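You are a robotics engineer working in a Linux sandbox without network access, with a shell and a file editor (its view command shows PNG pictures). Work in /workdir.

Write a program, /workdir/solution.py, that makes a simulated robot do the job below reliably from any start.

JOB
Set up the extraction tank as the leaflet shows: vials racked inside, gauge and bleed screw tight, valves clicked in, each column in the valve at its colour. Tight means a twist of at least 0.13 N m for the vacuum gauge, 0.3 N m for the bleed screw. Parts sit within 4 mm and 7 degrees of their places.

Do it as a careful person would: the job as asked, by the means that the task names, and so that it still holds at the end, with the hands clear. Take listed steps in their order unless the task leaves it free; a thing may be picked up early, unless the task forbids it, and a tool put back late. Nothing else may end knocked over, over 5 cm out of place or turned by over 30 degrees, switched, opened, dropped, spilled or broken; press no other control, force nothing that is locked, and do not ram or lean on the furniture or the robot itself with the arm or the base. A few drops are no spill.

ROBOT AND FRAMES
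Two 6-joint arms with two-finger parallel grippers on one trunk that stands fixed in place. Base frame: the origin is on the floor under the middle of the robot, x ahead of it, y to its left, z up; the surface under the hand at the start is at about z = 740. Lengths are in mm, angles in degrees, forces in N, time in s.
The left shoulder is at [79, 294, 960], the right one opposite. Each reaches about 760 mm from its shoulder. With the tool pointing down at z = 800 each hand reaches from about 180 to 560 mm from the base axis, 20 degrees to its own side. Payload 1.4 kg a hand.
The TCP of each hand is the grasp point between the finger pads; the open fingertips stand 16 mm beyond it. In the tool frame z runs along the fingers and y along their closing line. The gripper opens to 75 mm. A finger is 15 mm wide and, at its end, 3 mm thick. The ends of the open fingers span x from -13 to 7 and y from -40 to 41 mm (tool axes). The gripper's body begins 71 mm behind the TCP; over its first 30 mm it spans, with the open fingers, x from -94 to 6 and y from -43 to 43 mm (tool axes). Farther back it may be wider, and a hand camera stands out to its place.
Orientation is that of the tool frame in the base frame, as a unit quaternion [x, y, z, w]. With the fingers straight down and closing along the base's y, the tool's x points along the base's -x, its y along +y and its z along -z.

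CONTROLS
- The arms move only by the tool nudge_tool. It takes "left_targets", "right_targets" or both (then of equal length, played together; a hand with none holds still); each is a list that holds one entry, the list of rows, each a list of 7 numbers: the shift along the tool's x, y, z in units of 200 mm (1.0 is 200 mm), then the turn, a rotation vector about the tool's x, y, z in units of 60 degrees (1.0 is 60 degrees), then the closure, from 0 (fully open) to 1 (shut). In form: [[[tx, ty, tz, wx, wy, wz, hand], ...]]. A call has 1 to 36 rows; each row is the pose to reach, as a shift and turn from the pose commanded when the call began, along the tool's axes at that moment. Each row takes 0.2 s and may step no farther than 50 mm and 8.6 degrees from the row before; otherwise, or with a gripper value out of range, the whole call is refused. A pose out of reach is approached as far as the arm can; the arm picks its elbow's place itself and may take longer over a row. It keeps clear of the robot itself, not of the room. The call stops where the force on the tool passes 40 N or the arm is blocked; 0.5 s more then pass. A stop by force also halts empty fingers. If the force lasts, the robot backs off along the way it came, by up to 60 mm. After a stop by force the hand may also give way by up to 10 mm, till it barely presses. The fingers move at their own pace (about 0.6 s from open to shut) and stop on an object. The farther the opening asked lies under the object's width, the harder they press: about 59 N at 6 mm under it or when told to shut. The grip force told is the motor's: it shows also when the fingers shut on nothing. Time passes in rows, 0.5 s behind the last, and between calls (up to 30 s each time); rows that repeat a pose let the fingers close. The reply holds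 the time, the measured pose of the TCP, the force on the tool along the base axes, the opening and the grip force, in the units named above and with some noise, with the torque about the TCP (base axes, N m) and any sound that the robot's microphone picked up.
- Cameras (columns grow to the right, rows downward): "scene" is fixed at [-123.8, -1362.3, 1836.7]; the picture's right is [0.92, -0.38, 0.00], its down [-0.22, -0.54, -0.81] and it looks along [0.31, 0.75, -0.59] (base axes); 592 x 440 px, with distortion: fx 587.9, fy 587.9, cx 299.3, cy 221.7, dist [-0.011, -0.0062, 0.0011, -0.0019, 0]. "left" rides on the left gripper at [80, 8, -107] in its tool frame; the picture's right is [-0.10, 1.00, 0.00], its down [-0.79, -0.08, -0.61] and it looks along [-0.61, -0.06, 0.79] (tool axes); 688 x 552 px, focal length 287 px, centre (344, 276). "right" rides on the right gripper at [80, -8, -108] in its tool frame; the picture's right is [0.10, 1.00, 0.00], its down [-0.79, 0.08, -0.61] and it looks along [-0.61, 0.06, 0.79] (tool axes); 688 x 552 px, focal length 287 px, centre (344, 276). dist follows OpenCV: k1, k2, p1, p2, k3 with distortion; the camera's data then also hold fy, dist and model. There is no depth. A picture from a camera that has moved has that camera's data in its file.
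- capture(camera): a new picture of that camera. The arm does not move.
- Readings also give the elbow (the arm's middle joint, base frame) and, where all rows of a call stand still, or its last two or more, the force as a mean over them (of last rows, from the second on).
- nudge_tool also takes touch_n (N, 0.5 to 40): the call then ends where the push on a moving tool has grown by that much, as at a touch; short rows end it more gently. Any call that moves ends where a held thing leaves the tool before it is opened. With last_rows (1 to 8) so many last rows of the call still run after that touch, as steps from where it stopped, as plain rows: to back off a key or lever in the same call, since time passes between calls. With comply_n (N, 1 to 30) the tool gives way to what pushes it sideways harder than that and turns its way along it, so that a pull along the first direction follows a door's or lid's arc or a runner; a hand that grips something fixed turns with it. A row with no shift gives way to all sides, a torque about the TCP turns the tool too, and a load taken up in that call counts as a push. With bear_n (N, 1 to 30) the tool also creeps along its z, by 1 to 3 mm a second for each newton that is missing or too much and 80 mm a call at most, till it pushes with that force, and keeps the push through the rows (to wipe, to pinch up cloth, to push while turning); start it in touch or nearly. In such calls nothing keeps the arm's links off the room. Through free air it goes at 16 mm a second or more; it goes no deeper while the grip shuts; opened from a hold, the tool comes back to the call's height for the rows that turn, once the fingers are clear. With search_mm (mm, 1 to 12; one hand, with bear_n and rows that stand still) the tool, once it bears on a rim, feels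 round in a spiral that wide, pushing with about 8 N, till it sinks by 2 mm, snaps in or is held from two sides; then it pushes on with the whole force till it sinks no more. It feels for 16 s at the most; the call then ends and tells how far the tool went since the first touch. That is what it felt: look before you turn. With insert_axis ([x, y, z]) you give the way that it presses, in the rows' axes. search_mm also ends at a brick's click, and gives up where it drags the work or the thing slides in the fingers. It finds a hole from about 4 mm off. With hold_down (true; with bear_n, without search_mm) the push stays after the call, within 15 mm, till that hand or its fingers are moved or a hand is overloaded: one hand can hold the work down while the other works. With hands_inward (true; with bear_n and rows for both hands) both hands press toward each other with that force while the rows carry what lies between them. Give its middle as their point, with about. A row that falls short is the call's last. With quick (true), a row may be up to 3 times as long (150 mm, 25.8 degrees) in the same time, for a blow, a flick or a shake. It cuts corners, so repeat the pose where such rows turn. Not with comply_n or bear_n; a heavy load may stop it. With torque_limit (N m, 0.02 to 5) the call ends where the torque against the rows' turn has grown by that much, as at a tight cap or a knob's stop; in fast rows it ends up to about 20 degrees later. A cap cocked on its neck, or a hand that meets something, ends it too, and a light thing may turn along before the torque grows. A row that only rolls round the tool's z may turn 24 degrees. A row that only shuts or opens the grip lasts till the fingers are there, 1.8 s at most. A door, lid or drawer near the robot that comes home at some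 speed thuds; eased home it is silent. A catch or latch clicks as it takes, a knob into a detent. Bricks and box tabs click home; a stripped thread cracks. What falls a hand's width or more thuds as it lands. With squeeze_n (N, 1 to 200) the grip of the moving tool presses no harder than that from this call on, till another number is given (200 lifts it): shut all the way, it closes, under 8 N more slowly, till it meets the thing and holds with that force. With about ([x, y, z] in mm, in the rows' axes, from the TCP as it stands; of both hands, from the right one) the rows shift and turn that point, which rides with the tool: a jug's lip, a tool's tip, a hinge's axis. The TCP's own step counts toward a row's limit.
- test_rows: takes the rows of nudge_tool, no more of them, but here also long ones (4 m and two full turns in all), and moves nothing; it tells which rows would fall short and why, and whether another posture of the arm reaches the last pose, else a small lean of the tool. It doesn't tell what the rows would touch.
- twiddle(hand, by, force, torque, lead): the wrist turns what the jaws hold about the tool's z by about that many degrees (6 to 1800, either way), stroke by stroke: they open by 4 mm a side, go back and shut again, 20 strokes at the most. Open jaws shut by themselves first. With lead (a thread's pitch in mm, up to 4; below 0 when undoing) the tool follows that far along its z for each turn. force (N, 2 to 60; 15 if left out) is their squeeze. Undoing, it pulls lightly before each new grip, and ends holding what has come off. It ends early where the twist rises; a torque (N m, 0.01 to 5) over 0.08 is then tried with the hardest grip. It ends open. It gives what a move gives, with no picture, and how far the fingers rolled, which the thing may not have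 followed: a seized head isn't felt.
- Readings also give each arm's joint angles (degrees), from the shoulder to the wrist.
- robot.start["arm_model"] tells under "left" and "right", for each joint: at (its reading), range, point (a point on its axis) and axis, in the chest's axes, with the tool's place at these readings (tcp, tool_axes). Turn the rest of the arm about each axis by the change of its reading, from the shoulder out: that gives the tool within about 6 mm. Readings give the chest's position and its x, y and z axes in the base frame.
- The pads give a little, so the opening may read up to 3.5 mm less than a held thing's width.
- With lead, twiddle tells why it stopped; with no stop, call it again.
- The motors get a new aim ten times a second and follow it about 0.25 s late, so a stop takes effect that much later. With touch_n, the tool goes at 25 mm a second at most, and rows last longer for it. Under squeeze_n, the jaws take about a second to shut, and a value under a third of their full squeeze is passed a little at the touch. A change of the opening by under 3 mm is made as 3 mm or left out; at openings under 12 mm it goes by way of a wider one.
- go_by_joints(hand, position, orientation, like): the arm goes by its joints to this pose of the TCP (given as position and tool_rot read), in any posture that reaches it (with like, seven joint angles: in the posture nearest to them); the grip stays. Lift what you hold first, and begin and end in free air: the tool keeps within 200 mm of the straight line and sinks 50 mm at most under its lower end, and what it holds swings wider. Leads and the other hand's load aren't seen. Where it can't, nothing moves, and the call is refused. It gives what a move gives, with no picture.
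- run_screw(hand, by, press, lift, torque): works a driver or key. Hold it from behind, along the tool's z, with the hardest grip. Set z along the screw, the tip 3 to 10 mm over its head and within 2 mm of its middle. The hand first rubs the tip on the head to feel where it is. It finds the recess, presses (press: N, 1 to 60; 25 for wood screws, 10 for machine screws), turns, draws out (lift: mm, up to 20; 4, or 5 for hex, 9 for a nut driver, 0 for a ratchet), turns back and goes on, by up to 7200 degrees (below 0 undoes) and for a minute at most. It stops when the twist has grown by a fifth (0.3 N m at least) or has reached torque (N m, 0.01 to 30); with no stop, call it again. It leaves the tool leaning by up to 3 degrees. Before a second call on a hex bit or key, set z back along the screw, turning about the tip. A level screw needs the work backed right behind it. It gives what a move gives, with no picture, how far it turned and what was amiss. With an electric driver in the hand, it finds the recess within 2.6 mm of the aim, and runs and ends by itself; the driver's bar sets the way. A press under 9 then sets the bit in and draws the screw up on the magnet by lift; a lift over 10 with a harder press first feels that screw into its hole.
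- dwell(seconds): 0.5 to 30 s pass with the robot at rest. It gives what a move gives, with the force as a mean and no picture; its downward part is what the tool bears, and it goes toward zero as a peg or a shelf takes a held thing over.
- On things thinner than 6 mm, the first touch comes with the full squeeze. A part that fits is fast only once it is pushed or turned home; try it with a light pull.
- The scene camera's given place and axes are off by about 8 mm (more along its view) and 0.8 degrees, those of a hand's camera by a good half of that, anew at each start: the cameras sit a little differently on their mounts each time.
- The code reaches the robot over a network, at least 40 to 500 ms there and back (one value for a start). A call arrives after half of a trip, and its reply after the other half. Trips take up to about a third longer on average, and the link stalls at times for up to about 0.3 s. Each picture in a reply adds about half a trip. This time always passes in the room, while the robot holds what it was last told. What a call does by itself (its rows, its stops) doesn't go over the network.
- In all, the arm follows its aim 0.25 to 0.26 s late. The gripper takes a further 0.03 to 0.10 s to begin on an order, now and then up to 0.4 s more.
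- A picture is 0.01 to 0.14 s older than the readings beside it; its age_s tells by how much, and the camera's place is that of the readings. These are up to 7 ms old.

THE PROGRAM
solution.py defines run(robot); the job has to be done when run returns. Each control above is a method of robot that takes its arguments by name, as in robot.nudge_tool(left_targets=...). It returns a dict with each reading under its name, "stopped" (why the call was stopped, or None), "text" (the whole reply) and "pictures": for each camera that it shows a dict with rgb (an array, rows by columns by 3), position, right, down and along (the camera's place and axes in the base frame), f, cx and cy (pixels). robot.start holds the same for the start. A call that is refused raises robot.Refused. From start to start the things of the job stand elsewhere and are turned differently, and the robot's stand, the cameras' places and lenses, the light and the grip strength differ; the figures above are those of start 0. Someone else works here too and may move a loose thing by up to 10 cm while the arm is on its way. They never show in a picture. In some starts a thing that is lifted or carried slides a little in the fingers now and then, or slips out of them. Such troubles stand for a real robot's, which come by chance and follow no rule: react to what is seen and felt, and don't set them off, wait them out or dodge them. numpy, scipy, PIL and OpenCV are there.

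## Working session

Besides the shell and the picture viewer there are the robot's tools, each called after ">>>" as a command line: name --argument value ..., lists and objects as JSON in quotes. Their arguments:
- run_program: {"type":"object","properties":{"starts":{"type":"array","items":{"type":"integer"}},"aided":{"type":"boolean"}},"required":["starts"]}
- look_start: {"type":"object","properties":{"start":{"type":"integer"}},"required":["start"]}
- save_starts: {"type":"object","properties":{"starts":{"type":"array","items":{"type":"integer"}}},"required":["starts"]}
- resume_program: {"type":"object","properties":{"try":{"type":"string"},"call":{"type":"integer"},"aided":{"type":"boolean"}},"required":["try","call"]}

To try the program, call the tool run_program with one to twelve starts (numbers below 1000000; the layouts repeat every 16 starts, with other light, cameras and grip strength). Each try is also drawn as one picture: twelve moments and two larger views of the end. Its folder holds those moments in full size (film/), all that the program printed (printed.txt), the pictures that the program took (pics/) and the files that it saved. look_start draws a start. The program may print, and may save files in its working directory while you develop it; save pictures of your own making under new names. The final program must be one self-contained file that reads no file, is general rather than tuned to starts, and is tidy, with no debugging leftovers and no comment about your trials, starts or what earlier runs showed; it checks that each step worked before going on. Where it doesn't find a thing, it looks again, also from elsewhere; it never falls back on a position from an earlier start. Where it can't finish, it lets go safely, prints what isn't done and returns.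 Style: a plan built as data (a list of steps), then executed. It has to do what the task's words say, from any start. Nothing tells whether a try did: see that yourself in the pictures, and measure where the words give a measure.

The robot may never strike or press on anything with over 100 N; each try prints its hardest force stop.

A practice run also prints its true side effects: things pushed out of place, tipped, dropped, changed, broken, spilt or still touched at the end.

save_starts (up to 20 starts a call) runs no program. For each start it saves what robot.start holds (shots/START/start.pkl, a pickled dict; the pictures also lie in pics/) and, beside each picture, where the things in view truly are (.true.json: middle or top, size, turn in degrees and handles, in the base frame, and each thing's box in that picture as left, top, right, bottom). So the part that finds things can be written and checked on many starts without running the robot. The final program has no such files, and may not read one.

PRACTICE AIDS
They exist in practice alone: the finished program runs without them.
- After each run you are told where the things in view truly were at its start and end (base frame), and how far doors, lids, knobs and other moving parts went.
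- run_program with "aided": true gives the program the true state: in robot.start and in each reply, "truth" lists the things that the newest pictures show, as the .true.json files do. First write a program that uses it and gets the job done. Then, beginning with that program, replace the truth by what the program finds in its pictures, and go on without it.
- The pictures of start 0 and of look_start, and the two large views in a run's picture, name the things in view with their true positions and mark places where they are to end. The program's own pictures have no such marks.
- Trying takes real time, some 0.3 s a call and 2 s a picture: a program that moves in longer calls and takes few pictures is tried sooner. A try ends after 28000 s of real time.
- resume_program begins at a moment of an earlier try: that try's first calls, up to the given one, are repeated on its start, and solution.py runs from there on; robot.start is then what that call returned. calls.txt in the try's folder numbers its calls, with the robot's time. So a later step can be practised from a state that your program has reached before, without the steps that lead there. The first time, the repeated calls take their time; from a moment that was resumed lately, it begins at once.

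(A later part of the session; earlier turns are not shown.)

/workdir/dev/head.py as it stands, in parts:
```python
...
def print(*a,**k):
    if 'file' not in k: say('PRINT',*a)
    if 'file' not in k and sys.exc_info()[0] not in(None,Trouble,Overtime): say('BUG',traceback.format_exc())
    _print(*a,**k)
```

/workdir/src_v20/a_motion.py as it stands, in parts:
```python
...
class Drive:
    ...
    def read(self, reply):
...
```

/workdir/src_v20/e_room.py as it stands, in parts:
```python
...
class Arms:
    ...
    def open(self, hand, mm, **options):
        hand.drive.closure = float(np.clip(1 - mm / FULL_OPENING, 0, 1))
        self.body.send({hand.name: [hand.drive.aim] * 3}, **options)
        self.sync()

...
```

>>> run_program --starts '[77,76,86,101,127,106,98,48,49,52,55,59]' --aided true

```text
start 77: the program ran to its end; ended at 1833 s after 819 calls; force stops 0; side effects: none; picture: runs/021_start77/film.png
truly, at the start (base frame, mm): vacuum tank middle [482.0, -157.0, 788.0], turned -94.0 degrees; vial rack middle [221.0, -184.0, 775.0], turned -84.0 degrees; tank lid middle [322.0, -158.0, 758.0], turned -90.0 degrees; collection vial middle [256.0, -363.0, 778.0], turned -89.0 degrees; extraction column middle [363.0, 92.0, 781.0], turned -90.0 degrees; collection vial middle [304.0, -362.0, 778.0], turned -89.0 degrees; extraction column middle [196.0, 138.0, 775.0], turned -106.0 degrees; collection vial middle [352.0, -361.0, 778.0], turned -89.0 degrees; extraction column middle [477.0, 99.0, 775.0], turned 122.0 degrees; collection vial middle [400.0, -360.0, 778.0], turned -89.0 degrees; extraction column middle [297.0, 157.0, 775.0], turned -11.0 degrees; collection vial middle [448.0, -359.0, 778.0], turned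 -89.0 degrees; extraction column middle [426.0, 178.0, 775.0], turned -169.0 degrees; vacuum gauge middle [282.0, -487.0, 756.0], turned 175.0 degrees; bleed screw middle [493.0, -453.0, 753.0], turned -94.0 degrees; flow valve middle [231.0, 51.0, 747.0], turned -173.0 degrees
truly, at the end (base frame, mm): vacuum tank middle [407.0, -156.0, 788.0], turned -91.0 degrees; vial rack middle [407.0, -156.0, 791.0], turned -91.0 degrees; tank lid middle [407.0, -156.0, 848.0], turned -91.0 degrees; collection vial middle [409.0, -88.0, 793.0], turned 44.0 degrees; extraction column middle [408.0, -87.0, 903.0], turned -100.0 degrees; collection vial middle [408.0, -122.0, 793.0], turned -59.0 degrees; extraction column middle [407.0, -121.0, 903.0], turned 45.0 degrees; collection vial middle [407.0, -156.0, 793.0], turned -59.0 degrees; extraction column middle [408.0, -156.0, 903.0], turned 91.0 degrees; collection vial middle [406.0, -190.0, 793.0], turned -60.0 degrees; extraction column middle [407.0, -189.0, 903.0], turned 4.0 degrees; collection vial middle [406.0, -224.0, 793.0], turned -74.0 degrees; extraction column middle [407.0, -224.0, 903.0], turned 166.0 degrees; vacuum gauge middle [409.0, -44.0, 873.0], turned -155.0 degrees; bleed screw middle [406.0, -268.0, 870.0], turned -80.0 degrees; flow valve middle [407.0, -190.0, 862.0], turned -133.0 degrees
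clock 1833 pics 155 cpu 168

start 76: the program ran to its end; ended at 1995 s after 913 calls; force stops 1, the hardest at 40 N; side effects: none; picture: runs/021_start76/film.png
truly, at the start (base frame, mm): vacuum tank middle [578.0, -113.0, 788.0], turned -101.0 degrees; vial rack middle [309.0, -111.0, 775.0], turned -91.0 degrees; tank lid middle [434.0, -149.0, 758.0], turned -86.0 degrees; collection vial middle [324.0, -333.0, 778.0], turned -90.0 degrees; extraction column middle [488.0, 127.0, 781.0], turned -93.0 degrees; collection vial middle [372.0, -333.0, 778.0], turned -90.0 degrees; extraction column middle [400.0, 210.0, 775.0], turned 13.0 degrees; collection vial middle [420.0, -333.0, 778.0], turned -90.0 degrees; extraction column middle [614.0, 67.0, 775.0], turned -155.0 degrees; collection vial middle [468.0, -333.0, 778.0], turned -90.0 degrees; extraction column middle [392.0, 132.0, 781.0], turned -93.0 degrees; collection vial middle [516.0, -333.0, 778.0], turned -90.0 degrees; extraction column middle [495.0, 222.0, 775.0], turned 36.0 degrees; vacuum gauge middle [372.0, -463.0, 756.0], turned 173.0 degrees; bleed screw middle [472.0, -399.0, 753.0], turned -170.0 degrees; flow valve middle [321.0, 43.0, 747.0], turned 73.0 degrees
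truly, at the end (base frame, mm): vacuum tank middle [413.0, -139.0, 788.0], turned -90.0 degrees; vial rack middle [411.0, -139.0, 791.0], turned -90.0 degrees; tank lid middle [413.0, -139.0, 848.0], turned -90.0 degrees; extraction column middle [415.0, -72.0, 903.0], turned -122.0 degrees; extraction column middle [413.0, -105.0, 903.0], turned -17.0 degrees; collection vial middle [411.0, -139.0, 793.0], turned -75.0 degrees; extraction column middle [413.0, -139.0, 903.0], turned 160.0 degrees; collection vial middle [410.0, -173.0, 793.0], turned -90.0 degrees; extraction column middle [414.0, -173.0, 904.0], turned -156.0 degrees; collection vial middle [410.0, -207.0, 793.0], turned -90.0 degrees; extraction column middle [414.0, -207.0, 903.0], turned -23.0 degrees; vacuum gauge middle [413.0, -27.0, 873.0], turned -140.0 degrees; bleed screw middle [413.0, -251.0, 870.0], turned -154.0 degrees; flow valve middle [413.0, -105.0, 862.0], turned -148.0 degrees; flow valve middle [413.0, -139.0, 862.0], turned -150.0 degrees; flow valve middle [414.0, -71.0, 862.0], turned -99.0 degrees
Trying again, since the fingers don't get round the green column.
clock 1995 pics 173 cpu 200

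start 86: the program ran to its end; ended at 2109 s after 952 calls; force stops 2, the hardest at 40 N; side effects: none; picture: runs/021_start86/film.png
truly, at the start (base frame, mm): vacuum tank middle [587.0, -130.0, 788.0], turned -96.0 degrees; vial rack middle [329.0, -152.0, 775.0], turned -86.0 degrees; tank lid middle [433.0, -144.0, 758.0], turned -95.0 degrees; collection vial middle [319.0, -312.0, 778.0], turned -90.0 degrees; extraction column middle [563.0, 183.0, 775.0], turned 27.0 degrees; collection vial middle [367.0, -312.0, 778.0], turned -90.0 degrees; extraction column middle [319.0, 142.0, 781.0], turned -90.0 degrees; collection vial middle [415.0, -312.0, 778.0], turned -90.0 degrees; extraction column middle [588.0, 234.0, 775.0], turned 41.0 degrees; collection vial middle [463.0, -312.0, 778.0], turned -90.0 degrees; extraction column middle [352.0, 192.0, 748.0], turned 18.0 degrees; collection vial middle [511.0, -312.0, 778.0], turned -90.0 degrees; extraction column middle [415.0, 142.0, 781.0], turned -90.0 degrees; vacuum gauge middle [470.0, -481.0, 756.0], turned -48.0 degrees; bleed screw middle [482.0, -401.0, 753.0], turned 59.0 degrees; flow valve middle [300.0, 24.0, 747.0], turned 85.0 degrees
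truly, at the end (base frame, mm): vacuum tank middle [417.0, -139.0, 788.0], turned -90.0 degrees; vial rack middle [417.0, -140.0, 791.0], turned -89.0 degrees; tank lid middle [418.0, -139.0, 848.0], turned -90.0 degrees; extraction column middle [418.0, -72.0, 903.0], turned -18.0 degrees; extraction column middle [417.0, -105.0, 903.0], turned 67.0 degrees; collection vial middle [417.0, -140.0, 793.0], turned -75.0 degrees; extraction column middle [418.0, -139.0, 904.0], turned -5.0 degrees; collection vial middle [417.0, -174.0, 793.0], turned -75.0 degrees; extraction column middle [418.0, -173.0, 903.0], turned 119.0 degrees; collection vial middle [418.0, -208.0, 793.0], turned -15.0 degrees; extraction column middle [419.0, -207.0, 903.0], turned -135.0 degrees; vacuum gauge middle [417.0, -27.0, 873.0], turned 18.0 degrees; bleed screw middle [419.0, -251.0, 870.0], turned 94.0 degrees; flow valve middle [418.0, -105.0, 862.0], turned -58.0 degrees; flow valve middle [418.0, -173.0, 862.0], turned -150.0 degrees; flow valve middle [418.0, -71.0, 862.0], turned 76.0 degrees
clock 2109 pics 190 cpu 191

start 101: the program ran to its end; ended at 1898 s after 962 calls; force stops 0; side effects: none; picture: runs/021_start101/film.png
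truly, at the start (base frame, mm): vacuum tank middle [655.0, -172.0, 788.0], turned -91.0 degrees; vial rack middle [358.0, -193.0, 775.0], turned -87.0 degrees; tank lid middle [487.0, -180.0, 758.0], turned -94.0 degrees; collection vial middle [344.0, -358.0, 778.0], turned -101.0 degrees; extraction column middle [493.0, 150.0, 775.0], turned 148.0 degrees; collection vial middle [391.0, -367.0, 778.0], turned -101.0 degrees; extraction column middle [379.0, 85.0, 781.0], turned -91.0 degrees; collection vial middle [439.0, -377.0, 778.0], turned -101.0 degrees; extraction column middle [553.0, 133.0, 775.0], turned 76.0 degrees; collection vial middle [486.0, -386.0, 778.0], turned -101.0 degrees; extraction column middle [423.0, 164.0, 775.0], turned 9.0 degrees; collection vial middle [533.0, -395.0, 778.0], turned -101.0 degrees; extraction column middle [475.0, 82.0, 781.0], turned -91.0 degrees; vacuum gauge middle [467.0, -568.0, 756.0], turned -80.0 degrees; bleed screw middle [608.0, -506.0, 753.0], turned -117.0 degrees; flow valve middle [324.0, 54.0, 747.0], turned 7.0 degrees
truly, at the end (base frame, mm): vacuum tank middle [424.0, -193.0, 788.0], turned -89.0 degrees; vial rack middle [423.0, -191.0, 791.0], turned -89.0 degrees; tank lid middle [425.0, -193.0, 848.0], turned -89.0 degrees; extraction column middle [424.0, -125.0, 903.0], turned 102.0 degrees; collection vial middle [423.0, -157.0, 793.0], turned -71.0 degrees; extraction column middle [425.0, -159.0, 903.0], turned 76.0 degrees; collection vial middle [423.0, -191.0, 793.0], turned -72.0 degrees; extraction column middle [425.0, -194.0, 903.0], turned 46.0 degrees; collection vial middle [424.0, -225.0, 793.0], turned -73.0 degrees; extraction column middle [425.0, -227.0, 903.0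], turned -81.0 degrees; collection vial middle [424.0, -259.0, 793.0], turned -87.0 degrees; extraction column middle [425.0, -261.0, 903.0], turned -137.0 degrees; vacuum gauge middle [424.0, -81.0, 873.0], turned -35.0 degrees; bleed screw middle [426.0, -305.0, 870.0], turned -102.0 degrees; flow valve middle [424.0, -125.0, 862.0], turned -150.0 degrees; flow valve middle [424.0, -159.0, 862.0], turned -166.0 degrees
clock 1898 pics 183 cpu 212

start 127: the program ran to its end; ended at 1860 s after 995 calls; force stops 1, the hardest at 40 N; side effects: none; picture: runs/021_start127/film.png
truly, at the start (base frame, mm): vacuum tank middle [617.0, -74.0, 788.0], turned -92.0 degrees; vial rack middle [357.0, -67.0, 775.0], turned -90.0 degrees; tank lid middle [494.0, -91.0, 758.0], turned 96.0 degrees; collection vial middle [362.0, -283.0, 778.0], turned -84.0 degrees; extraction column middle [622.0, 235.0, 775.0], turned -155.0 degrees; collection vial middle [409.0, -278.0, 778.0], turned -84.0 degrees; extraction column middle [356.0, 255.0, 775.0], turned -30.0 degrees; collection vial middle [457.0, -273.0, 778.0], turned -84.0 degrees; extraction column middle [530.0, 145.0, 760.0], turned -21.0 degrees; collection vial middle [505.0, -268.0, 778.0], turned -84.0 degrees; extraction column middle [541.0, 248.0, 775.0], turned -79.0 degrees; collection vial middle [553.0, -263.0, 778.0], turned -84.0 degrees; extraction column middle [465.0, 192.0, 781.0], turned -90.0 degrees; vacuum gauge middle [354.0, -352.0, 756.0], turned -74.0 degrees; bleed screw middle [461.0, -398.0, 753.0], turned -82.0 degrees; flow valve middle [385.0, 153.0, 747.0], turned 147.0 degrees
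truly, at the end (base frame, mm): vacuum tank middle [425.0, -90.0, 788.0], turned -90.0 degrees; vial rack middle [427.0, -91.0, 791.0], turned -90.0 degrees; tank lid middle [424.0, -89.0, 848.0], turned 90.0 degrees; collection vial middle [428.0, -160.0, 793.0], turned -45.0 degrees; extraction column middle [425.0, -158.0, 903.0], turned 161.0 degrees; collection vial middle [427.0, -126.0, 793.0], turned -73.0 degrees; extraction column middle [424.0, -124.0, 904.0], turned -74.0 degrees; extraction column middle [425.0, -90.0, 903.0], turned -30.0 degrees; extraction column middle [424.0, -55.0, 903.0], turned -124.0 degrees; extraction column middle [425.0, -22.0, 903.0], turned -119.0 degrees; vacuum gauge middle [425.0, -201.0, 873.0], turned -52.0 degrees; bleed screw middle [424.0, 23.0, 870.0], turned -22.0 degrees; flow valve middle [424.0, -90.0, 862.0], turned -149.0 degrees; flow valve middle [424.0, -123.0, 863.0], turned 165.0 degrees; flow valve middle [424.0, -21.0, 862.0], turned -129.0 degrees; flow valve middle [424.0, -55.0, 862.0], turned -136.0 degrees
clock 1860 pics 186 cpu 183

start 106: the program ran to its end; ended at 2138 s after 1110 calls; force stops 3, the hardest at 41 N; side effects: none; picture: runs/021_start106/film.png
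truly, at the start (base frame, mm): vacuum tank middle [608.0, -79.0, 788.0], turned -91.0 degrees; vial rack middle [313.0, -115.0, 775.0], turned -89.0 degrees; tank lid middle [482.0, -98.0, 758.0], turned -93.0 degrees; collection vial middle [449.0, -367.0, 778.0], turned -80.0 degrees; extraction column middle [519.0, 228.0, 781.0], turned -84.0 degrees; collection vial middle [496.0, -358.0, 778.0], turned -80.0 degrees; extraction column middle [371.0, 273.0, 748.0], turned -168.0 degrees; collection vial middle [543.0, -350.0, 778.0], turned -80.0 degrees; extraction column middle [634.0, 204.0, 775.0], turned 139.0 degrees; collection vial middle [591.0, -341.0, 778.0], turned -80.0 degrees; extraction column middle [320.0, 75.0, 775.0], turned 64.0 degrees; collection vial middle [638.0, -333.0, 778.0], turned -80.0 degrees; extraction column middle [467.0, 285.0, 748.0], turned 4.0 degrees; vacuum gauge middle [321.0, -337.0, 756.0], turned -78.0 degrees; bleed screw middle [507.0, -446.0, 753.0], turned 167.0 degrees; flow valve middle [306.0, 218.0, 747.0], turned 152.0 degrees
truly, at the end (base frame, mm): vacuum tank middle [406.0, -154.0, 788.0], turned -89.0 degrees; vial rack middle [405.0, -154.0, 791.0], turned -89.0 degrees; tank lid middle [407.0, -154.0, 848.0], turned -89.0 degrees; collection vial middle [406.0, -223.0, 793.0], turned 11.0 degrees; extraction column middle [406.0, -86.0, 903.0], turned -128.0 degrees; collection vial middle [405.0, -189.0, 793.0], turned -49.0 degrees; extraction column middle [407.0, -119.0, 904.0], turned 69.0 degrees; collection vial middle [405.0, -154.0, 793.0], turned -50.0 degrees; extraction column middle [408.0, -155.0, 903.0], turned 111.0 degrees; extraction column middle [407.0, -188.0, 904.0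], turned -176.0 degrees; extraction column middle [407.0, -222.0, 903.0], turned -34.0 degrees; vacuum gauge middle [405.0, -42.0, 873.0], turned -15.0 degrees; bleed screw middle [408.0, -266.0, 870.0], turned -178.0 degrees; flow valve middle [406.0, -86.0, 862.0], turned 180.0 degrees; flow valve middle [407.0, -120.0, 863.0], turned -165.0 degrees; flow valve middle [407.0, -154.0, 862.0], turned -164.0 degrees
Trying again, since the valve doesn't go into the strip.
clock 2138 pics 216 cpu 228

start 98: the program ran to its end; ended at 1992 s after 938 calls; force stops 0; side effects: none; picture: runs/021_start98/film.png
truly, at the start (base frame, mm): vacuum tank middle [488.0, -18.0, 788.0], turned -88.0 degrees; vial rack middle [250.0, -12.0, 775.0], turned -89.0 degrees; tank lid middle [344.0, -30.0, 758.0], turned -87.0 degrees; collection vial middle [231.0, -211.0, 778.0], turned -89.0 degrees; extraction column middle [511.0, 214.0, 775.0], turned 90.0 degrees; collection vial middle [279.0, -210.0, 778.0], turned -89.0 degrees; extraction column middle [234.0, 301.0, 775.0], turned 59.0 degrees; collection vial middle [327.0, -209.0, 778.0], turned -89.0 degrees; extraction column middle [401.0, 298.0, 775.0], turned 152.0 degrees; collection vial middle [375.0, -208.0, 778.0], turned -89.0 degrees; extraction column middle [273.0, 325.0, 775.0], turned 76.0 degrees; collection vial middle [423.0, -207.0, 778.0], turned -89.0 degrees; extraction column middle [352.0, 310.0, 775.0], turned 51.0 degrees; vacuum gauge middle [397.0, -374.0, 756.0], turned 82.0 degrees; bleed screw middle [372.0, -267.0, 753.0], turned -30.0 degrees; flow valve middle [211.0, 197.0, 747.0], turned 12.0 degrees
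truly, at the end (base frame, mm): vacuum tank middle [413.0, -16.0, 788.0], turned -90.0 degrees; vial rack middle [415.0, -15.0, 791.0], turned -90.0 degrees; tank lid middle [414.0, -15.0, 848.0], turned -90.0 degrees; extraction column middle [414.0, 54.0, 903.0], turned -106.0 degrees; extraction column middle [414.0, 18.0, 903.0], turned 119.0 degrees; extraction column middle [415.0, -15.0, 903.0], turned -148.0 degrees; extraction column middle [414.0, -49.0, 903.0], turned 137.0 degrees; extraction column middle [414.0, -84.0, 903.0], turned -24.0 degrees; vacuum gauge middle [415.0, 97.0, 873.0], turned 147.0 degrees; bleed screw middle [414.0, -127.0, 870.0], turned 0.0 degrees; flow valve middle [414.0, 19.0, 862.0], turned -136.0 degrees; flow valve middle [414.0, 53.0, 862.0], turned -150.0 degrees; flow valve middle [414.0, -15.0, 862.0], turned -136.0 degrees; flow valve middle [414.0, -49.0, 862.0], turned 105.0 degrees; flow valve middle [414.0, -83.0, 862.0], turned -31.0 degrees; filter funnel middle [246.0, 378.0, 772.0], turned -90.0 degrees
Trying again, since the valve has slipped out.
clock 1992 pics 177 cpu 245

start 48: the program ran to its end; ended at 1980 s after 918 calls; force stops 0; side effects: none; picture: runs/021_start48/film.png
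truly, at the start (base frame, mm): vacuum tank middle [592.0, -125.0, 788.0], turned -94.0 degrees; vial rack middle [350.0, -142.0, 775.0], turned -93.0 degrees; tank lid middle [470.0, -125.0, 758.0], turned -93.0 degrees; collection vial middle [338.0, -340.0, 778.0], turned -90.0 degrees; extraction column middle [411.0, 189.0, 775.0], turned -176.0 degrees; collection vial middle [386.0, -340.0, 778.0], turned -90.0 degrees; extraction column middle [299.0, 201.0, 775.0], turned 143.0 degrees; collection vial middle [434.0, -340.0, 778.0], turned -90.0 degrees; extraction column middle [609.0, 93.0, 775.0], turned -32.0 degrees; collection vial middle [482.0, -339.0, 778.0], turned -90.0 degrees; extraction column middle [407.0, 228.0, 775.0], turned 77.0 degrees; collection vial middle [530.0, -339.0, 778.0], turned -90.0 degrees; extraction column middle [392.0, 139.0, 781.0], turned -89.0 degrees; vacuum gauge middle [487.0, -488.0, 756.0], turned -168.0 degrees; bleed screw middle [508.0, -401.0, 753.0], turned 106.0 degrees; flow valve middle [279.0, -4.0, 747.0], turned 172.0 degrees
truly, at the end (base frame, mm): vacuum tank middle [412.0, -124.0, 788.0], turned -90.0 degrees; vial rack middle [410.0, -123.0, 791.0], turned -90.0 degrees; tank lid middle [413.0, -124.0, 848.0], turned -90.0 degrees; extraction column middle [413.0, -56.0, 903.0], turned 140.0 degrees; extraction column middle [414.0, -91.0, 903.0], turned -38.0 degrees; extraction column middle [413.0, -124.0, 903.0], turned -62.0 degrees; collection vial middle [410.0, -157.0, 793.0], turned -58.0 degrees; extraction column middle [413.0, -158.0, 903.0], turned 17.0 degrees; collection vial middle [410.0, -191.0, 793.0], turned -74.0 degrees; extraction column middle [413.0, -192.0,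 903.0], turned -151.0 degrees; vacuum gauge middle [413.0, -12.0, 873.0], turned -122.0 degrees; bleed screw middle [412.0, -236.0, 870.0], turned 137.0 degrees; flow valve middle [413.0, -158.0, 862.0], turned -165.0 degrees; flow valve middle [413.0, -56.0, 862.0], turned -147.0 degrees; flow valve middle [413.0, -192.0, 862.0], turned 161.0 degrees; flow valve middle [413.0, -90.0, 862.0], turned -108.0 degrees
clock 1980 pics 181 cpu 180

start 49: the program ran to its end; ended at 2132 s after 921 calls; force stops 0; side effects: none; picture: runs/021_start49/film.png
truly, at the start (base frame, mm): vacuum tank middle [617.0, -206.0, 788.0], turned -91.0 degrees; vial rack middle [351.0, -259.0, 775.0], turned -91.0 degrees; tank lid middle [473.0, -241.0, 758.0], turned -91.0 degrees; collection vial middle [456.0, -425.0, 778.0], turned -89.0 degrees; extraction column middle [521.0, 105.0, 775.0], turned -29.0 degrees; collection vial middle [504.0, -424.0, 778.0], turned -89.0 degrees; extraction column middle [331.0, 112.0, 775.0], turned 133.0 degrees; collection vial middle [552.0, -423.0, 778.0], turned -89.0 degrees; extraction column middle [690.0, -13.0, 775.0], turned -163.0 degrees; collection vial middle [600.0, -422.0, 778.0], turned -89.0 degrees; extraction column middle [417.0, 42.0, 781.0], turned -90.0 degrees; collection vial middle [648.0, -421.0, 778.0], turned -89.0 degrees; extraction column middle [562.0, 112.0, 775.0], turned 23.0 degrees; vacuum gauge middle [397.0, -492.0, 756.0], turned -100.0 degrees; bleed screw middle [475.0, -519.0, 753.0], turned 163.0 degrees; flow valve middle [344.0, 1.0, 747.0], turned -170.0 degrees
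truly, at the end (base frame, mm): vacuum tank middle [424.0, -243.0, 788.0], turned -89.0 degrees; vial rack middle [426.0, -243.0, 791.0], turned -89.0 degrees; tank lid middle [424.0, -243.0, 848.0], turned -89.0 degrees; collection vial middle [425.0, -174.0, 793.0], turned 1.0 degrees; extraction column middle [424.0, -176.0, 903.0], turned -89.0 degrees; collection vial middle [426.0, -209.0, 793.0], turned -76.0 degrees; extraction column middle [424.0, -209.0, 903.0], turned -75.0 degrees; collection vial middle [426.0, -243.0, 793.0], turned 15.0 degrees; extraction column middle [424.0, -244.0, 903.0], turned 167.0 degrees; collection vial middle [427.0, -277.0, 793.0], turned -74.0 degrees; extraction column middle [425.0, -277.0, 903.0], turned -132.0 degrees; collection vial middle [427.0, -310.0, 793.0], turned -76.0 degrees; extraction column middle [425.0, -311.0, 903.0], turned -25.0 degrees; vacuum gauge middle [423.0, -131.0, 873.0], turned -39.0 degrees; bleed screw middle [425.0, -355.0, 870.0], turned 163.0 degrees; flow valve middle [424.0, -243.0, 862.0], turned 179.0 degrees
clock 2132 pics 174 cpu 173

start 52: the program ran to its end; ended at 1916 s after 865 calls; force stops 0; side effects: none; picture: runs/021_start52/film.png
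truly, at the start (base frame, mm): vacuum tank middle [501.0, -217.0, 788.0], turned -92.0 degrees; vial rack middle [269.0, -230.0, 775.0], turned -79.0 degrees; tank lid middle [392.0, -220.0, 758.0], turned -90.0 degrees; collection vial middle [269.0, -412.0, 778.0], turned -90.0 degrees; extraction column middle [444.0, 127.0, 775.0], turned 11.0 degrees; collection vial middle [317.0, -412.0, 778.0], turned -90.0 degrees; extraction column middle [242.0, 107.0, 775.0], turned 107.0 degrees; collection vial middle [365.0, -412.0, 778.0], turned -90.0 degrees; extraction column middle [537.0, 115.0, 775.0], turned 146.0 degrees; collection vial middle [413.0, -412.0, 778.0], turned -90.0 degrees; extraction column middle [373.0, 126.0, 775.0], turned 168.0 degrees; collection vial middle [461.0, -412.0, 778.0], turned -90.0 degrees; extraction column middle [365.0, 42.0, 781.0], turned -90.0 degrees; vacuum gauge middle [422.0, -575.0, 756.0], turned -5.0 degrees; bleed screw middle [520.0, -520.0, 753.0], turned 134.0 degrees; flow valve middle [220.0, -25.0, 747.0], turned 43.0 degrees
truly, at the end (base frame, mm): vacuum tank middle [411.0, -238.0, 788.0], turned -90.0 degrees; vial rack middle [410.0, -238.0, 791.0], turned -90.0 degrees; tank lid middle [412.0, -238.0, 848.0], turned -90.0 degrees; collection vial middle [409.0, -169.0, 793.0], turned -31.0 degrees; extraction column middle [411.0, -169.0, 903.0], turned -94.0 degrees; collection vial middle [410.0, -203.0, 793.0], turned -76.0 degrees; extraction column middle [411.0, -204.0, 903.0], turned -149.0 degrees; collection vial middle [410.0, -237.0, 793.0], turned -58.0 degrees; extraction column middle [412.0, -238.0, 903.0], turned 71.0 degrees; collection vial middle [410.0, -272.0, 793.0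], turned -75.0 degrees; extraction column middle [412.0, -272.0, 903.0], turned 33.0 degrees; collection vial middle [410.0, -305.0, 793.0], turned -75.0 degrees; extraction column middle [413.0, -306.0, 903.0], turned -135.0 degrees; vacuum gauge middle [411.0, -126.0, 873.0], turned 45.0 degrees; bleed screw middle [413.0, -350.0, 870.0], turned 164.0 degrees; flow valve middle [412.0, -238.0, 862.0], turned -167.0 degrees
clock 1916 pics 163 cpu 194

start 55: the program ran to its end; ended at 2067 s after 925 calls; force stops 0; side effects: none; picture: runs/021_start55/film.png
truly, at the start (base frame, mm): vacuum tank middle [622.0, -61.0, 788.0], turned -91.0 degrees; vial rack middle [375.0, -115.0, 775.0], turned -88.0 degrees; tank lid middle [489.0, -85.0, 758.0], turned -100.0 degrees; collection vial middle [450.0, -263.0, 778.0], turned -92.0 degrees; extraction column middle [513.0, 192.0, 781.0], turned -90.0 degrees; collection vial middle [498.0, -264.0, 778.0], turned -92.0 degrees; extraction column middle [337.0, 252.0, 775.0], turned -48.0 degrees; collection vial middle [546.0, -265.0, 778.0], turned -92.0 degrees; extraction column middle [616.0, 289.0, 775.0], turned 72.0 degrees; collection vial middle [594.0, -267.0, 778.0], turned -92.0 degrees; extraction column middle [411.0, 275.0, 775.0], turned -56.0 degrees; collection vial middle [642.0, -268.0, 778.0], turned -92.0 degrees; extraction column middle [573.0, 256.0, 775.0], turned 139.0 degrees; vacuum gauge middle [466.0, -420.0, 756.0], turned -117.0 degrees; bleed screw middle [610.0, -325.0, 753.0], turned -122.0 degrees; flow valve middle [317.0, 160.0, 747.0], turned 16.0 degrees
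truly, at the end (base frame, mm): vacuum tank middle [424.0, -59.0, 788.0], turned -90.0 degrees; vial rack middle [425.0, -59.0, 791.0], turned -90.0 degrees; tank lid middle [424.0, -58.0, 848.0], turned -90.0 degrees; extraction column middle [425.0, 10.0, 903.0], turned 89.0 degrees; extraction column middle [424.0, -25.0, 903.0], turned 41.0 degrees; extraction column middle [425.0, -59.0, 903.0], turned 27.0 degrees; extraction column middle [425.0, -92.0, 903.0], turned -98.0 degrees; collection vial middle [425.0, -127.0, 793.0], turned 1.0 degrees; extraction column middle [424.0, -127.0, 903.0], turned 95.0 degrees; vacuum gauge middle [425.0, 54.0, 873.0], turned -57.0 degrees; bleed screw middle [424.0, -170.0, 870.0], turned -108.0 degrees; flow valve middle [424.0, -25.0, 862.0], turned 164.0 degrees; flow valve middle [424.0, -59.0, 862.0], turned 180.0 degrees; flow valve middle [424.0, -92.0, 862.0], turned -166.0 degrees; flow valve middle [424.0, 10.0, 862.0], turned -137.0 degrees; flow valve middle [424.0, -127.0, 862.0], turned -165.0 degrees
Trying again, since the vial has slipped out.
clock 2067 pics 180 cpu 177

start 59: the program ran to its end; ended at 1820 s after 935 calls; force stops 0; side effects: none; picture: runs/021_start59/film.png
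truly, at the start (base frame, mm): vacuum tank middle [627.0, -111.0, 788.0], turned -89.0 degrees; vial rack middle [351.0, -109.0, 775.0], turned -88.0 degrees; tank lid middle [479.0, -124.0, 758.0], turned -95.0 degrees; collection vial middle [392.0, -307.0, 778.0], turned -87.0 degrees; extraction column middle [639.0, 190.0, 775.0], turned 35.0 degrees; collection vial middle [440.0, -305.0, 778.0], turned -87.0 degrees; extraction column middle [348.0, 190.0, 775.0], turned -159.0 degrees; collection vial middle [488.0, -302.0, 778.0], turned -87.0 degrees; extraction column middle [689.0, 149.0, 775.0], turned 116.0 degrees; collection vial middle [536.0, -300.0, 778.0], turned -87.0 degrees; extraction column middle [395.0, 179.0, 775.0], turned 133.0 degrees; collection vial middle [584.0, -297.0, 778.0], turned -87.0 degrees; extraction column middle [480.0, 198.0, 775.0], turned 117.0 degrees; vacuum gauge middle [449.0, -432.0, 756.0], turned -62.0 degrees; bleed screw middle [556.0, -398.0, 753.0], turned -118.0 degrees; flow valve middle [343.0, 41.0, 747.0], turned -14.0 degrees
truly, at the end (base frame, mm): vacuum tank middle [425.0, -110.0, 788.0], turned -90.0 degrees; vial rack middle [426.0, -109.0, 791.0], turned -90.0 degrees; tank lid middle [425.0, -109.0, 848.0], turned -90.0 degrees; collection vial middle [426.0, -177.0, 793.0], turned -87.0 degrees; extraction column middle [426.0, -43.0, 903.0], turned 6.0 degrees; collection vial middle [426.0, -143.0, 793.0], turned -76.0 degrees; extraction column middle [425.0, -75.0, 903.0], turned 173.0 degrees; extraction column middle [426.0, -110.0, 903.0], turned 85.0 degrees; extraction column middle [424.0, -143.0, 903.0], turned 28.0 degrees; extraction column middle [425.0, -178.0, 903.0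], turned 87.0 degrees; vacuum gauge middle [425.0, 3.0, 873.0], turned -17.0 degrees; bleed screw middle [425.0, -221.0, 870.0], turned -87.0 degrees; flow valve middle [425.0, -75.0, 862.0], turned -151.0 degrees; flow valve middle [425.0, -109.0, 862.0], turned -157.0 degrees; flow valve middle [425.0, -41.0, 862.0], turned -150.0 degrees; flow valve middle [425.0, -143.0, 862.0], turned 158.0 degrees
clock 1820 pics 178 cpu 178
```

```bash
cd /workdir; diff -r src src_v20 && echo same; for s in 77 76 86 101 127 106 98 48 49 52 55 59; do echo == $s; grep "PRINT\|NOT \|REFUSED\|RELOC\|MOVED\|leant\|COMB\|CAME\|SLID\|PHANTOM\|BUG\|thud\|crack" runs/021_start$s/log.txt | cut -c1-150; done; ls runs/021_start77 runs/021_start77/film
```

```text
same
== 77
 254   509   NOT ENTERED [-4.3 -4.1  9.3] lean 0.2 
 637  1447   NOT ENTERED [2.1 0.2 7.2] lean 2.7 
 651  1468   NOT ENTERED [2.3 0.5 7. ] lean 3.6 
== 76
 610  1374   NOT ENTERED [1.7 0.7 6.9] lean 2.7 
 625  1396   NOT ENTERED [ 5.9  3.2 10.3] lean 4.5 
 639  1426   NOT ENTERED [1.6 0.7 7.1] lean 2.4 
 688  1514   SLID lid 1 [  0.3 -34.2   0. ]
 836  1837 PRINT Trying again, since the fingers don't get round the green column.
== 86
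 376   767   RELOCATED screw [ 473.6 -401.5  751.9] -> [ 404.  -371.7  752.4] axis [-0. -0.  1.]  None
 376   767   MOVED screw
 376   767  NOT PUT screw [  -5.1 -121.9 -118.1] lean 0.3
 606  1328   NOT ENTERED [-0.8 -0.3 10.8] lean 0.6 
 616  1342   NOT ENTERED [ 1.3 -1.1 10.9] lean 2.0 
 725  1585   NOT ENTERED [1.8 1.7 9.5] lean 1.7 
 743  1619   NOT ENTERED [5.2 5.5 8.6] lean 10.1 
 840  1841   RELOCATED blue [602.3 116.3 749.6] -> [608.2 111.8 746.1] axis [-0.7 -0.7  0. ]  None
== 101
 547  1099   NOT ENTERED [ 7.8  0.6 11.2] lean 4.9 
== 127
 402   729   NOT ENTERED [ 3.3 -2.7 10.5] lean 1.8 
 681  1332   NOT ENTERED [ 3.9 -0.8 11.7] lean 2.5 
 693  1345   NOT ENTERED [ 1.3 -2.3  7.1] lean 3.0 
 709  1372   NOT ENTERED [ 2.  -2.6 14.7] lean 4.1 
 718  1381   NOT ENTERED [ 3.4 -1.6 10.9] lean 1.9 
 771  1477   NOT ENTERED [-4.8 18.7 10.8] lean 7.0 
 783  1494   NOT ENTERED [-0.2  9.6 12.8] lean 2.2 
 801  1523   NOT ENTERED [-17.2 -20.3  22.8] lean 13.4 
 809  1533   NOT ENTERED [-0.2 -0.4 12.8] lean 1.2 
 910  1716   NOT ENTERED [ 8.  -7.3 10.3] lean 2.8 
 970  1815   NOT ENTERED [ 8.4 -7.1  9.4] lean 2.8 
== 106
  71   163   RELOCATED tank [607.4 -84.8 787.6] -> [ 572.3 -133.6  787.6] axis [-0.  0.  1.]  None
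 111   239   NOT ENTERED [ 1.3  6.6 70.8] lean 4.3 
 119   248   NOT ENTERED [ 1.5  2.6 71.6] lean 1.1 
 186   360   NOT ENTERED [-0.7 -0.1 38.7] lean 0.1 
 294   516   NOT ENTERED [ 1.8  0.6 40.9] lean 0.7 
 302   525   NOT ENTERED [ 2.9  1.6 40.2] lean 0.6 
 727  1442   NOT ENTERED [ 1.5 -0.3  9.9] lean 0.6 
 737  1453   NOT ENTERED [-0.8  0.4  9.7] lean 0.5 
 751  1478   NOT ENTERED [-1.1  0.5 10.5] lean 0.6 
 759  1486   NOT ENTERED [ 3.7  0.9 12.4] lean 1.0 
 770  1499   NOT ENTERED [ 1.2 -1.2 10.1] lean 0.6 
 783  1521   NOT ENTERED [-1.6  0.9  8.7] lean 0.5 
 791  1529   NOT ENTERED [1.  0.2 9.1] lean 1.0 
 794  1530 PRINT Trying again, since the valve doesn't go into the strip.
1009  1950   NOT ENTERED [ 4.8 -5.   9.1] lean 1.4 
1020  1964   NOT ENTERED [ 3.2 -5.5 10.9] lean 1.7 
== 98
 647  1407   NOT ENTERED [ 6.9  2.6 10.8] lean 0.6 
 732  1570 PRINT Trying again, since the valve has slipped out.
 749  1606   RELOCATED valve [283.4  45.2 777.9] -> [323.7 -50.1 746.3] axis [ 0.7  0.7 -0. ]  None
 784  1694   NOT ENTERED [11.8  6.3 10.9] lean 2.5 
== 48
  98   218   NOT ENTERED [-1.9 -3.2 10.7] lean 1.2 
 688  1510   NOT ENTERED [ 1.5 -1.   7.7] lean 0.6 
 691  1512   SLID lid 1 [ -0.4 -67.9   0. ]
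 707  1544   NOT ENTERED [-0.2 -0.6  7.3] lean 1.4 
 709  1547   CAME ALONG
 715  1554  NOT PUT valve [ 2.7 -0.8 10.3] lean 4.5
 775  1688   NOT ENTERED [5.7 1.8 9.6] lean 1.4 
 835  1804   NOT ENTERED [  9.4 -10.    0. ] lean 2.9 
 865  1865   NOT ENTERED [ 3.3 -1.1 10.1] lean 1.5 
== 49
 709  1647   NOT ENTERED [ 0.4 -3.6 10.3] lean 1.4 
 920  2127   RELOCATED yellow [ 421.6 -211.1  900.7] -> [ 420.7 -215.6  903.7] axis [-0.  0.  1.]  lid
== 52
 509  1139   NOT ENTERED [ 1.4 -0.7 11.1] lean 0.7 
 710  1584   NOT ENTERED [11.9 -0.4 11. ] lean 2.3 
== 55
  68   178   RELOCATED rack [ 322.2 -113.6  774.4] -> [ 363.  -155.3  774.7] axis [-0.  0.  1.]  None
 203   444   NOT ENTERED [-3.2 -4.  47.2] lean 0.7 
 261   538   NOT ENTERED [ 4.1  2.5 41.1] lean 1.0 
 297   600 PRINT Trying again, since the vial has slipped out.
 313   632   RELOCATED vial [ 643.7 -265.   809.8] -> [ 645.3 -265.9  777.6] axis [0. 0. 1.]  None
 802  1801   NOT ENTERED [-0.2 -0.8 11. ] lean 1.1 
== 59
  41   114   RELOCATED rack [ 351.5 -108.1  774.2] -> [ 374.9 -156.9  774.7] axis [-0.  0.  1.]  None
  41   114   MOVED rack
  41   114  NOT PUT rack [ 57.  -48.8   0.1] lean 0.2
 123   265   NOT ENTERED [-1.1 13.5 63.3] lean 6.9 
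 563  1115   NOT ENTERED [ 2.6  0.8 11.1] lean 2.2 
 820  1606   NOT ENTERED [10.7  3.9  9.1] lean 2.6 
runs/021_start77:
calls.pkl
calls.txt
film
film.png
log.txt
looks.pkl
pics
printed.txt
solution.py
states.pkl
survey.pkl

runs/021_start77/film:
00_0s.png
01_40s.png
02_122s.png
03_175s.png
04_288s.png
05_404s.png
06_619s.png
07_865s.png
08_1072s.png
09_1264s.png
10_1570s.png
11_1833s.png
```

View /workdir/runs/021_start127/film.png

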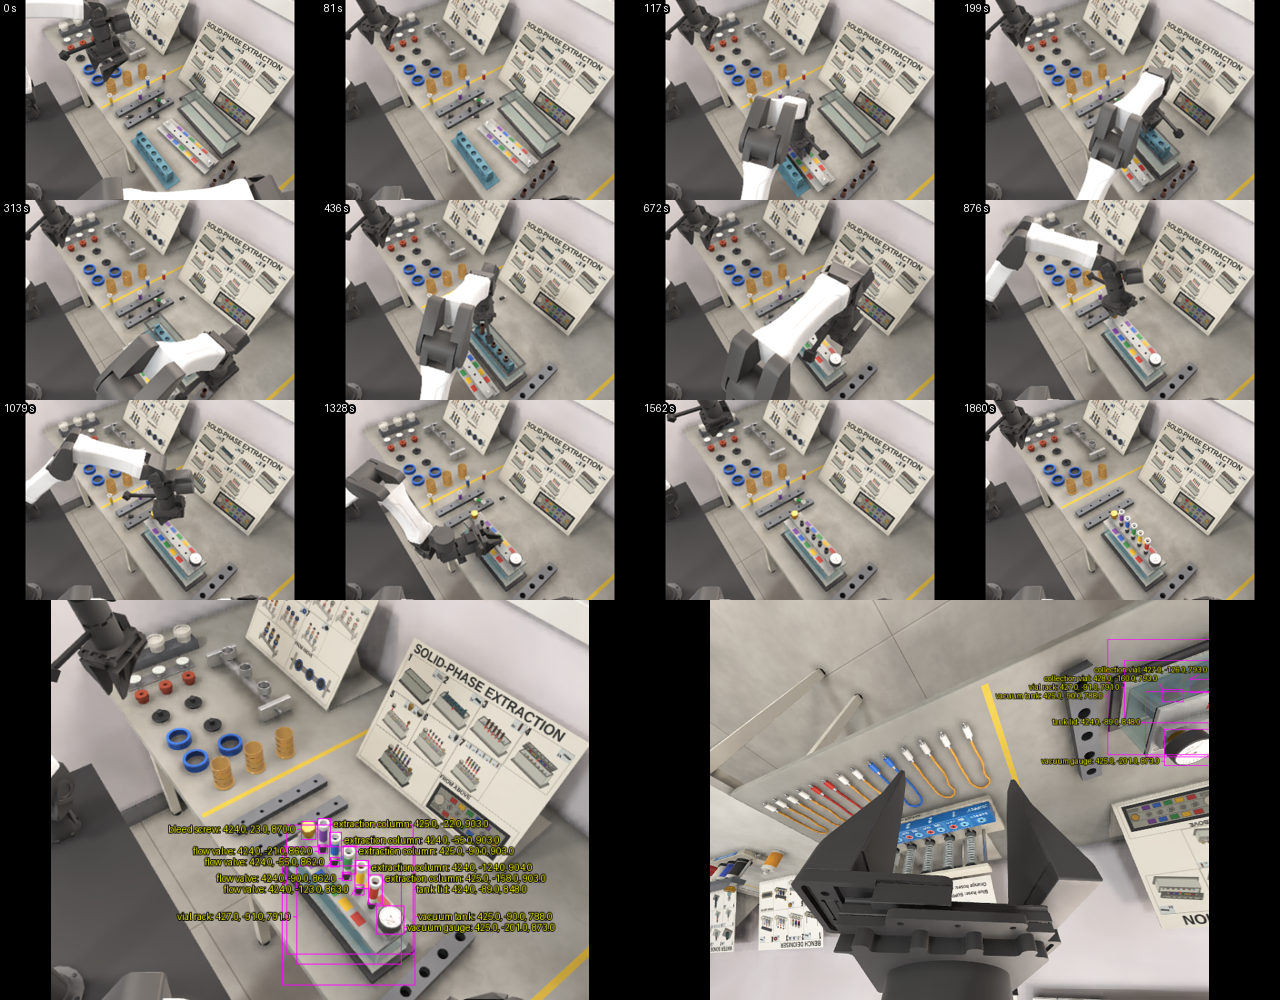

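```bash
cd /workdir; for s in 77 76 86 101 127 106 98 48 49 52 55 59; do python - $s <<'E'
import sys,re
L=open(f'runs/021_start{sys.argv[1]}/log.txt').read().split('STEP ')
for key in ('the vacuum gauge','the bleed screw'):
    t=[x for x in L if x.startswith(key)][0]
    sw=re.findall(r'swing (\S+)\.\.(\S+) (\w+) at (\S+) ft (\S+)',t)
    print(sys.argv[1],key[4:],' '.join(f[4]+('' if f[2]=='True' else '!') for f in sw[-7:]),re.findall(r'tightened \w+ (\[.*?\])',t),end=' | ')
print()
E
done; awk '$1>=755 && $1<=830' runs/021_start127/log.txt | sed 's/\(tan\|rac\|tra\|via\|str\)0\.[0-9]* //g' | cut -c1-150
```

```text
77 vacuum gauge 0.05 0.04 0.02 0.06 0.07 -0.15! -0.15! ['[0.3 0.8 0.6]'] | 77 bleed screw 0.23 0.24 0.29 0.23 0.25 -0.19! -0.02! ['[-0.  -0.6 -1.6]'] | 
76 vacuum gauge 0.04 0.04 0.07 0.05 0.30 -0.20! ['[0.2 0.9 0.9]'] | 76 bleed screw 0.24 0.27 0.27 0.21 0.42 -0.05! -0.10! ['[-0.1 -1.1 -1.8]'] | 
86 vacuum gauge 0.06 0.04 0.06 0.08 0.05 -0.17! -0.15! ['[0.3 0.9 0.5]'] | 86 bleed screw 0.26 0.23 0.22 0.23 0.24 -0.15! -0.14! ['[ 0.6 -0.3 -1.2]'] | 
101 vacuum gauge 0.06 0.07 0.01 0.03 0.19 -0.18! -0.02! ['[0.6 1.1 0.3]'] | 101 bleed screw 0.26 0.24 0.22 0.25 0.21 -0.18! -0.07! ['[-0.1 -1.4 -0.6]'] | 
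127 vacuum gauge -0.02 0.07 0.09 0.04 0.06 -0.13! -0.15! ['[ 0.6 -0.3  0.3]'] | 127 bleed screw 0.23 0.23 0.22 0.24 0.29 -0.04! -0.12! ['[ 0.6  0.4 -0.8]'] | 
106 vacuum gauge 0.04 0.04 0.09 0.05 0.01 -0.08! -0.17! ['[0.2 0.8 0.2]'] | 106 bleed screw 0.23 0.23 0.28 0.24 0.20 -0.26! -0.05! ['[ 0.3 -0.7 -1.3]'] | 
98 vacuum gauge 0.06 0.01 0.08 0.03 0.24 -0.08! -0.17! ['[-0.3  0.5  0.7]'] | 98 bleed screw 0.21 0.22 0.27 0.21 0.26 -0.14! -0.04! ['[ 0.1 -0.3 -0.9]'] | 
48 vacuum gauge 0.03 0.08 0.07 0.09 0.07 -0.20! -0.11! ['[0.2 0.9 0. ]'] | 48 bleed screw 0.28 0.23 0.26 0.26 0.30 -0.13! -0.15! ['[ 0.6 -0.4 -1. ]'] | 
49 vacuum gauge 0.09 0.04 0.01 0.10 0.05 -0.12! -0.16! ['[ 0.2  0.3 -0. ]'] | 49 bleed screw 0.25 0.27 0.30 0.27 0.40 -0.15! -0.10! ['[ 0.  -0.3 -1.7]'] | 
52 vacuum gauge 0.03 0.08 0.05 0.08 0.03 -0.11! -0.13! ['[-0.2  0.6  0.2]'] | 52 bleed screw 0.30 0.27 0.21 0.19 0.27 -0.05! -0.01! ['[ 0.2 -0.8 -1. ]'] | 
55 vacuum gauge 0.09 0.07 0.05 0.06 0.19 -0.17! -0.08! ['[0.3 0.2 0.3]'] | 55 bleed screw 0.23 0.21 0.22 0.26 0.24 -0.08! -0.02! ['[ 1.1 -0.7 -0.5]'] | 
59 vacuum gauge 0.07 0.08 0.06 0.06 0.08 -0.11! -0.12! ['[-0.1  0.5  0.4]'] | 59 bleed screw 0.17 0.18 0.30 0.20 0.26 -0.09! -0.03! ['[-0.2 -0.7 -0.9]'] | 
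 756  1446   look l val0.74 shift [ 1.   0.  -0.2] 0.2deg
 759  1454   look l val0.67 shift [ 0.8  0.1 -0.2] 0.9deg
 759  1454   carry (422 -164 900 y-165 p-60) open 13.0 [ 2.3 -4.2 24.4] lean 1.2
 761  1459   look r lid0.31 gau0.57 val0.66 shift [ 0.3 -0.   0.1] 0.4deg
 762  1466   side look [ 2.3 -4.2 24.4] -> [ 2.3 -4.6 24.8] lean 1.6
 768  1475    lower [-2.4  6.  14. ] -> [-1.2 10.4 10. ] F [ 0.3 -4.   3. ]
 769  1476     push 5 [-1.5 15.6  7.7] F [-0.1 -3.   7.7] lean 4.5
 771  1477   look l val0.69 shift [-1.2 -0.   0.3] 1.3deg
 771  1477   NOT ENTERED [-4.8 18.7 10.8] lean 7.0 
 774  1479   look l val0.71 shift [ 0.4 -0.  -0.6] 0.2deg
 781  1491    lower [ 2.3 -0.2 20.1] -> [ 3.1  3.1 13.3] F [-1.1  3.4 -0.2]
 782  1492     push 5 [ 0.4  6.3 10.1] F [-0.6  3.5  2.3] lean 1.2
 783  1494   NOT ENTERED [-0.2  9.6 12.8] lean 2.2 
 786  1495   look l val0.72 shift [ 0.6 -0.  -0.3] 0.6deg
 788  1502   look r val0.69 shift [-0.9  0.   1.9] 0.3deg
 789  1507   side look [-1.3 14.7 28.4] -> [ 0.1 14.5 28.6] lean 3.4
 795  1516    lower [ 2.4 -4.1 29.8] -> [  4.4 -10.   48.4] F [-1.6  2.   1.3]
 796  1517     push 5 [ -1.1 -13.2  36.4] F [0.9 1.2 0.2] lean 5.3
 798  1519     push 5 [ -8.4 -16.3  20.8] F [ 0.3 -1.2  0.4] lean 8.8
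 800  1522     push 5 [-16.4 -18.7  13.8] F [-0.4  1.4  0.5] lean 12.7
 801  1523   NOT ENTERED [-17.2 -20.3  22.8] lean 13.4 
 803  1523   look l val0.72 shift [ 0.3 -0.  -0.8] 0.1deg
 807  1530    lower [-1.9  0.2 13.4] -> [-0.7 -1.6 10.1] F [ 0.1 -2.1  0.6]
 808  1532     push 5 [-1.1 -0.3  6.7] F [ 1.1 -3.6  4. ] lean 0.4
 809  1533   NOT ENTERED [-0.2 -0.4 12.8] lean 1.2 
 812  1534   look l val0.74 shift [ 0.7 -0.  -0.7] 0.3deg
 816  1541    lower [ 1.5 -0.3 11.7] -> [ 1.9 -0.5 10.4] F [0.  1.9 1.7]
 817  1542     push 5 [1.2 1.4 6.4] F [-0.5 -2.9  5.2] lean 0.6
 819  1545     push 11 [-0.3  0.4  3. ] F [-1.6  3.6  9.8] lean 0.6
 821  1548     push 16 [-1.4  0.1  0.6] F [ 0.1 -0.3 15.2] lean 1.1
 823  1550   look l val0.70 shift [-0.   0.  -0.1] 0.1deg
 823  1550   entered [ 0.  -0.2  6. ] lean 2.8 
 827  1554   look l 
 827  1554  put valve [-0.1 -0.7  5.2] lean 2.0
 827  1554  upright valve right a15 [ 0.   0.  25.5]
```

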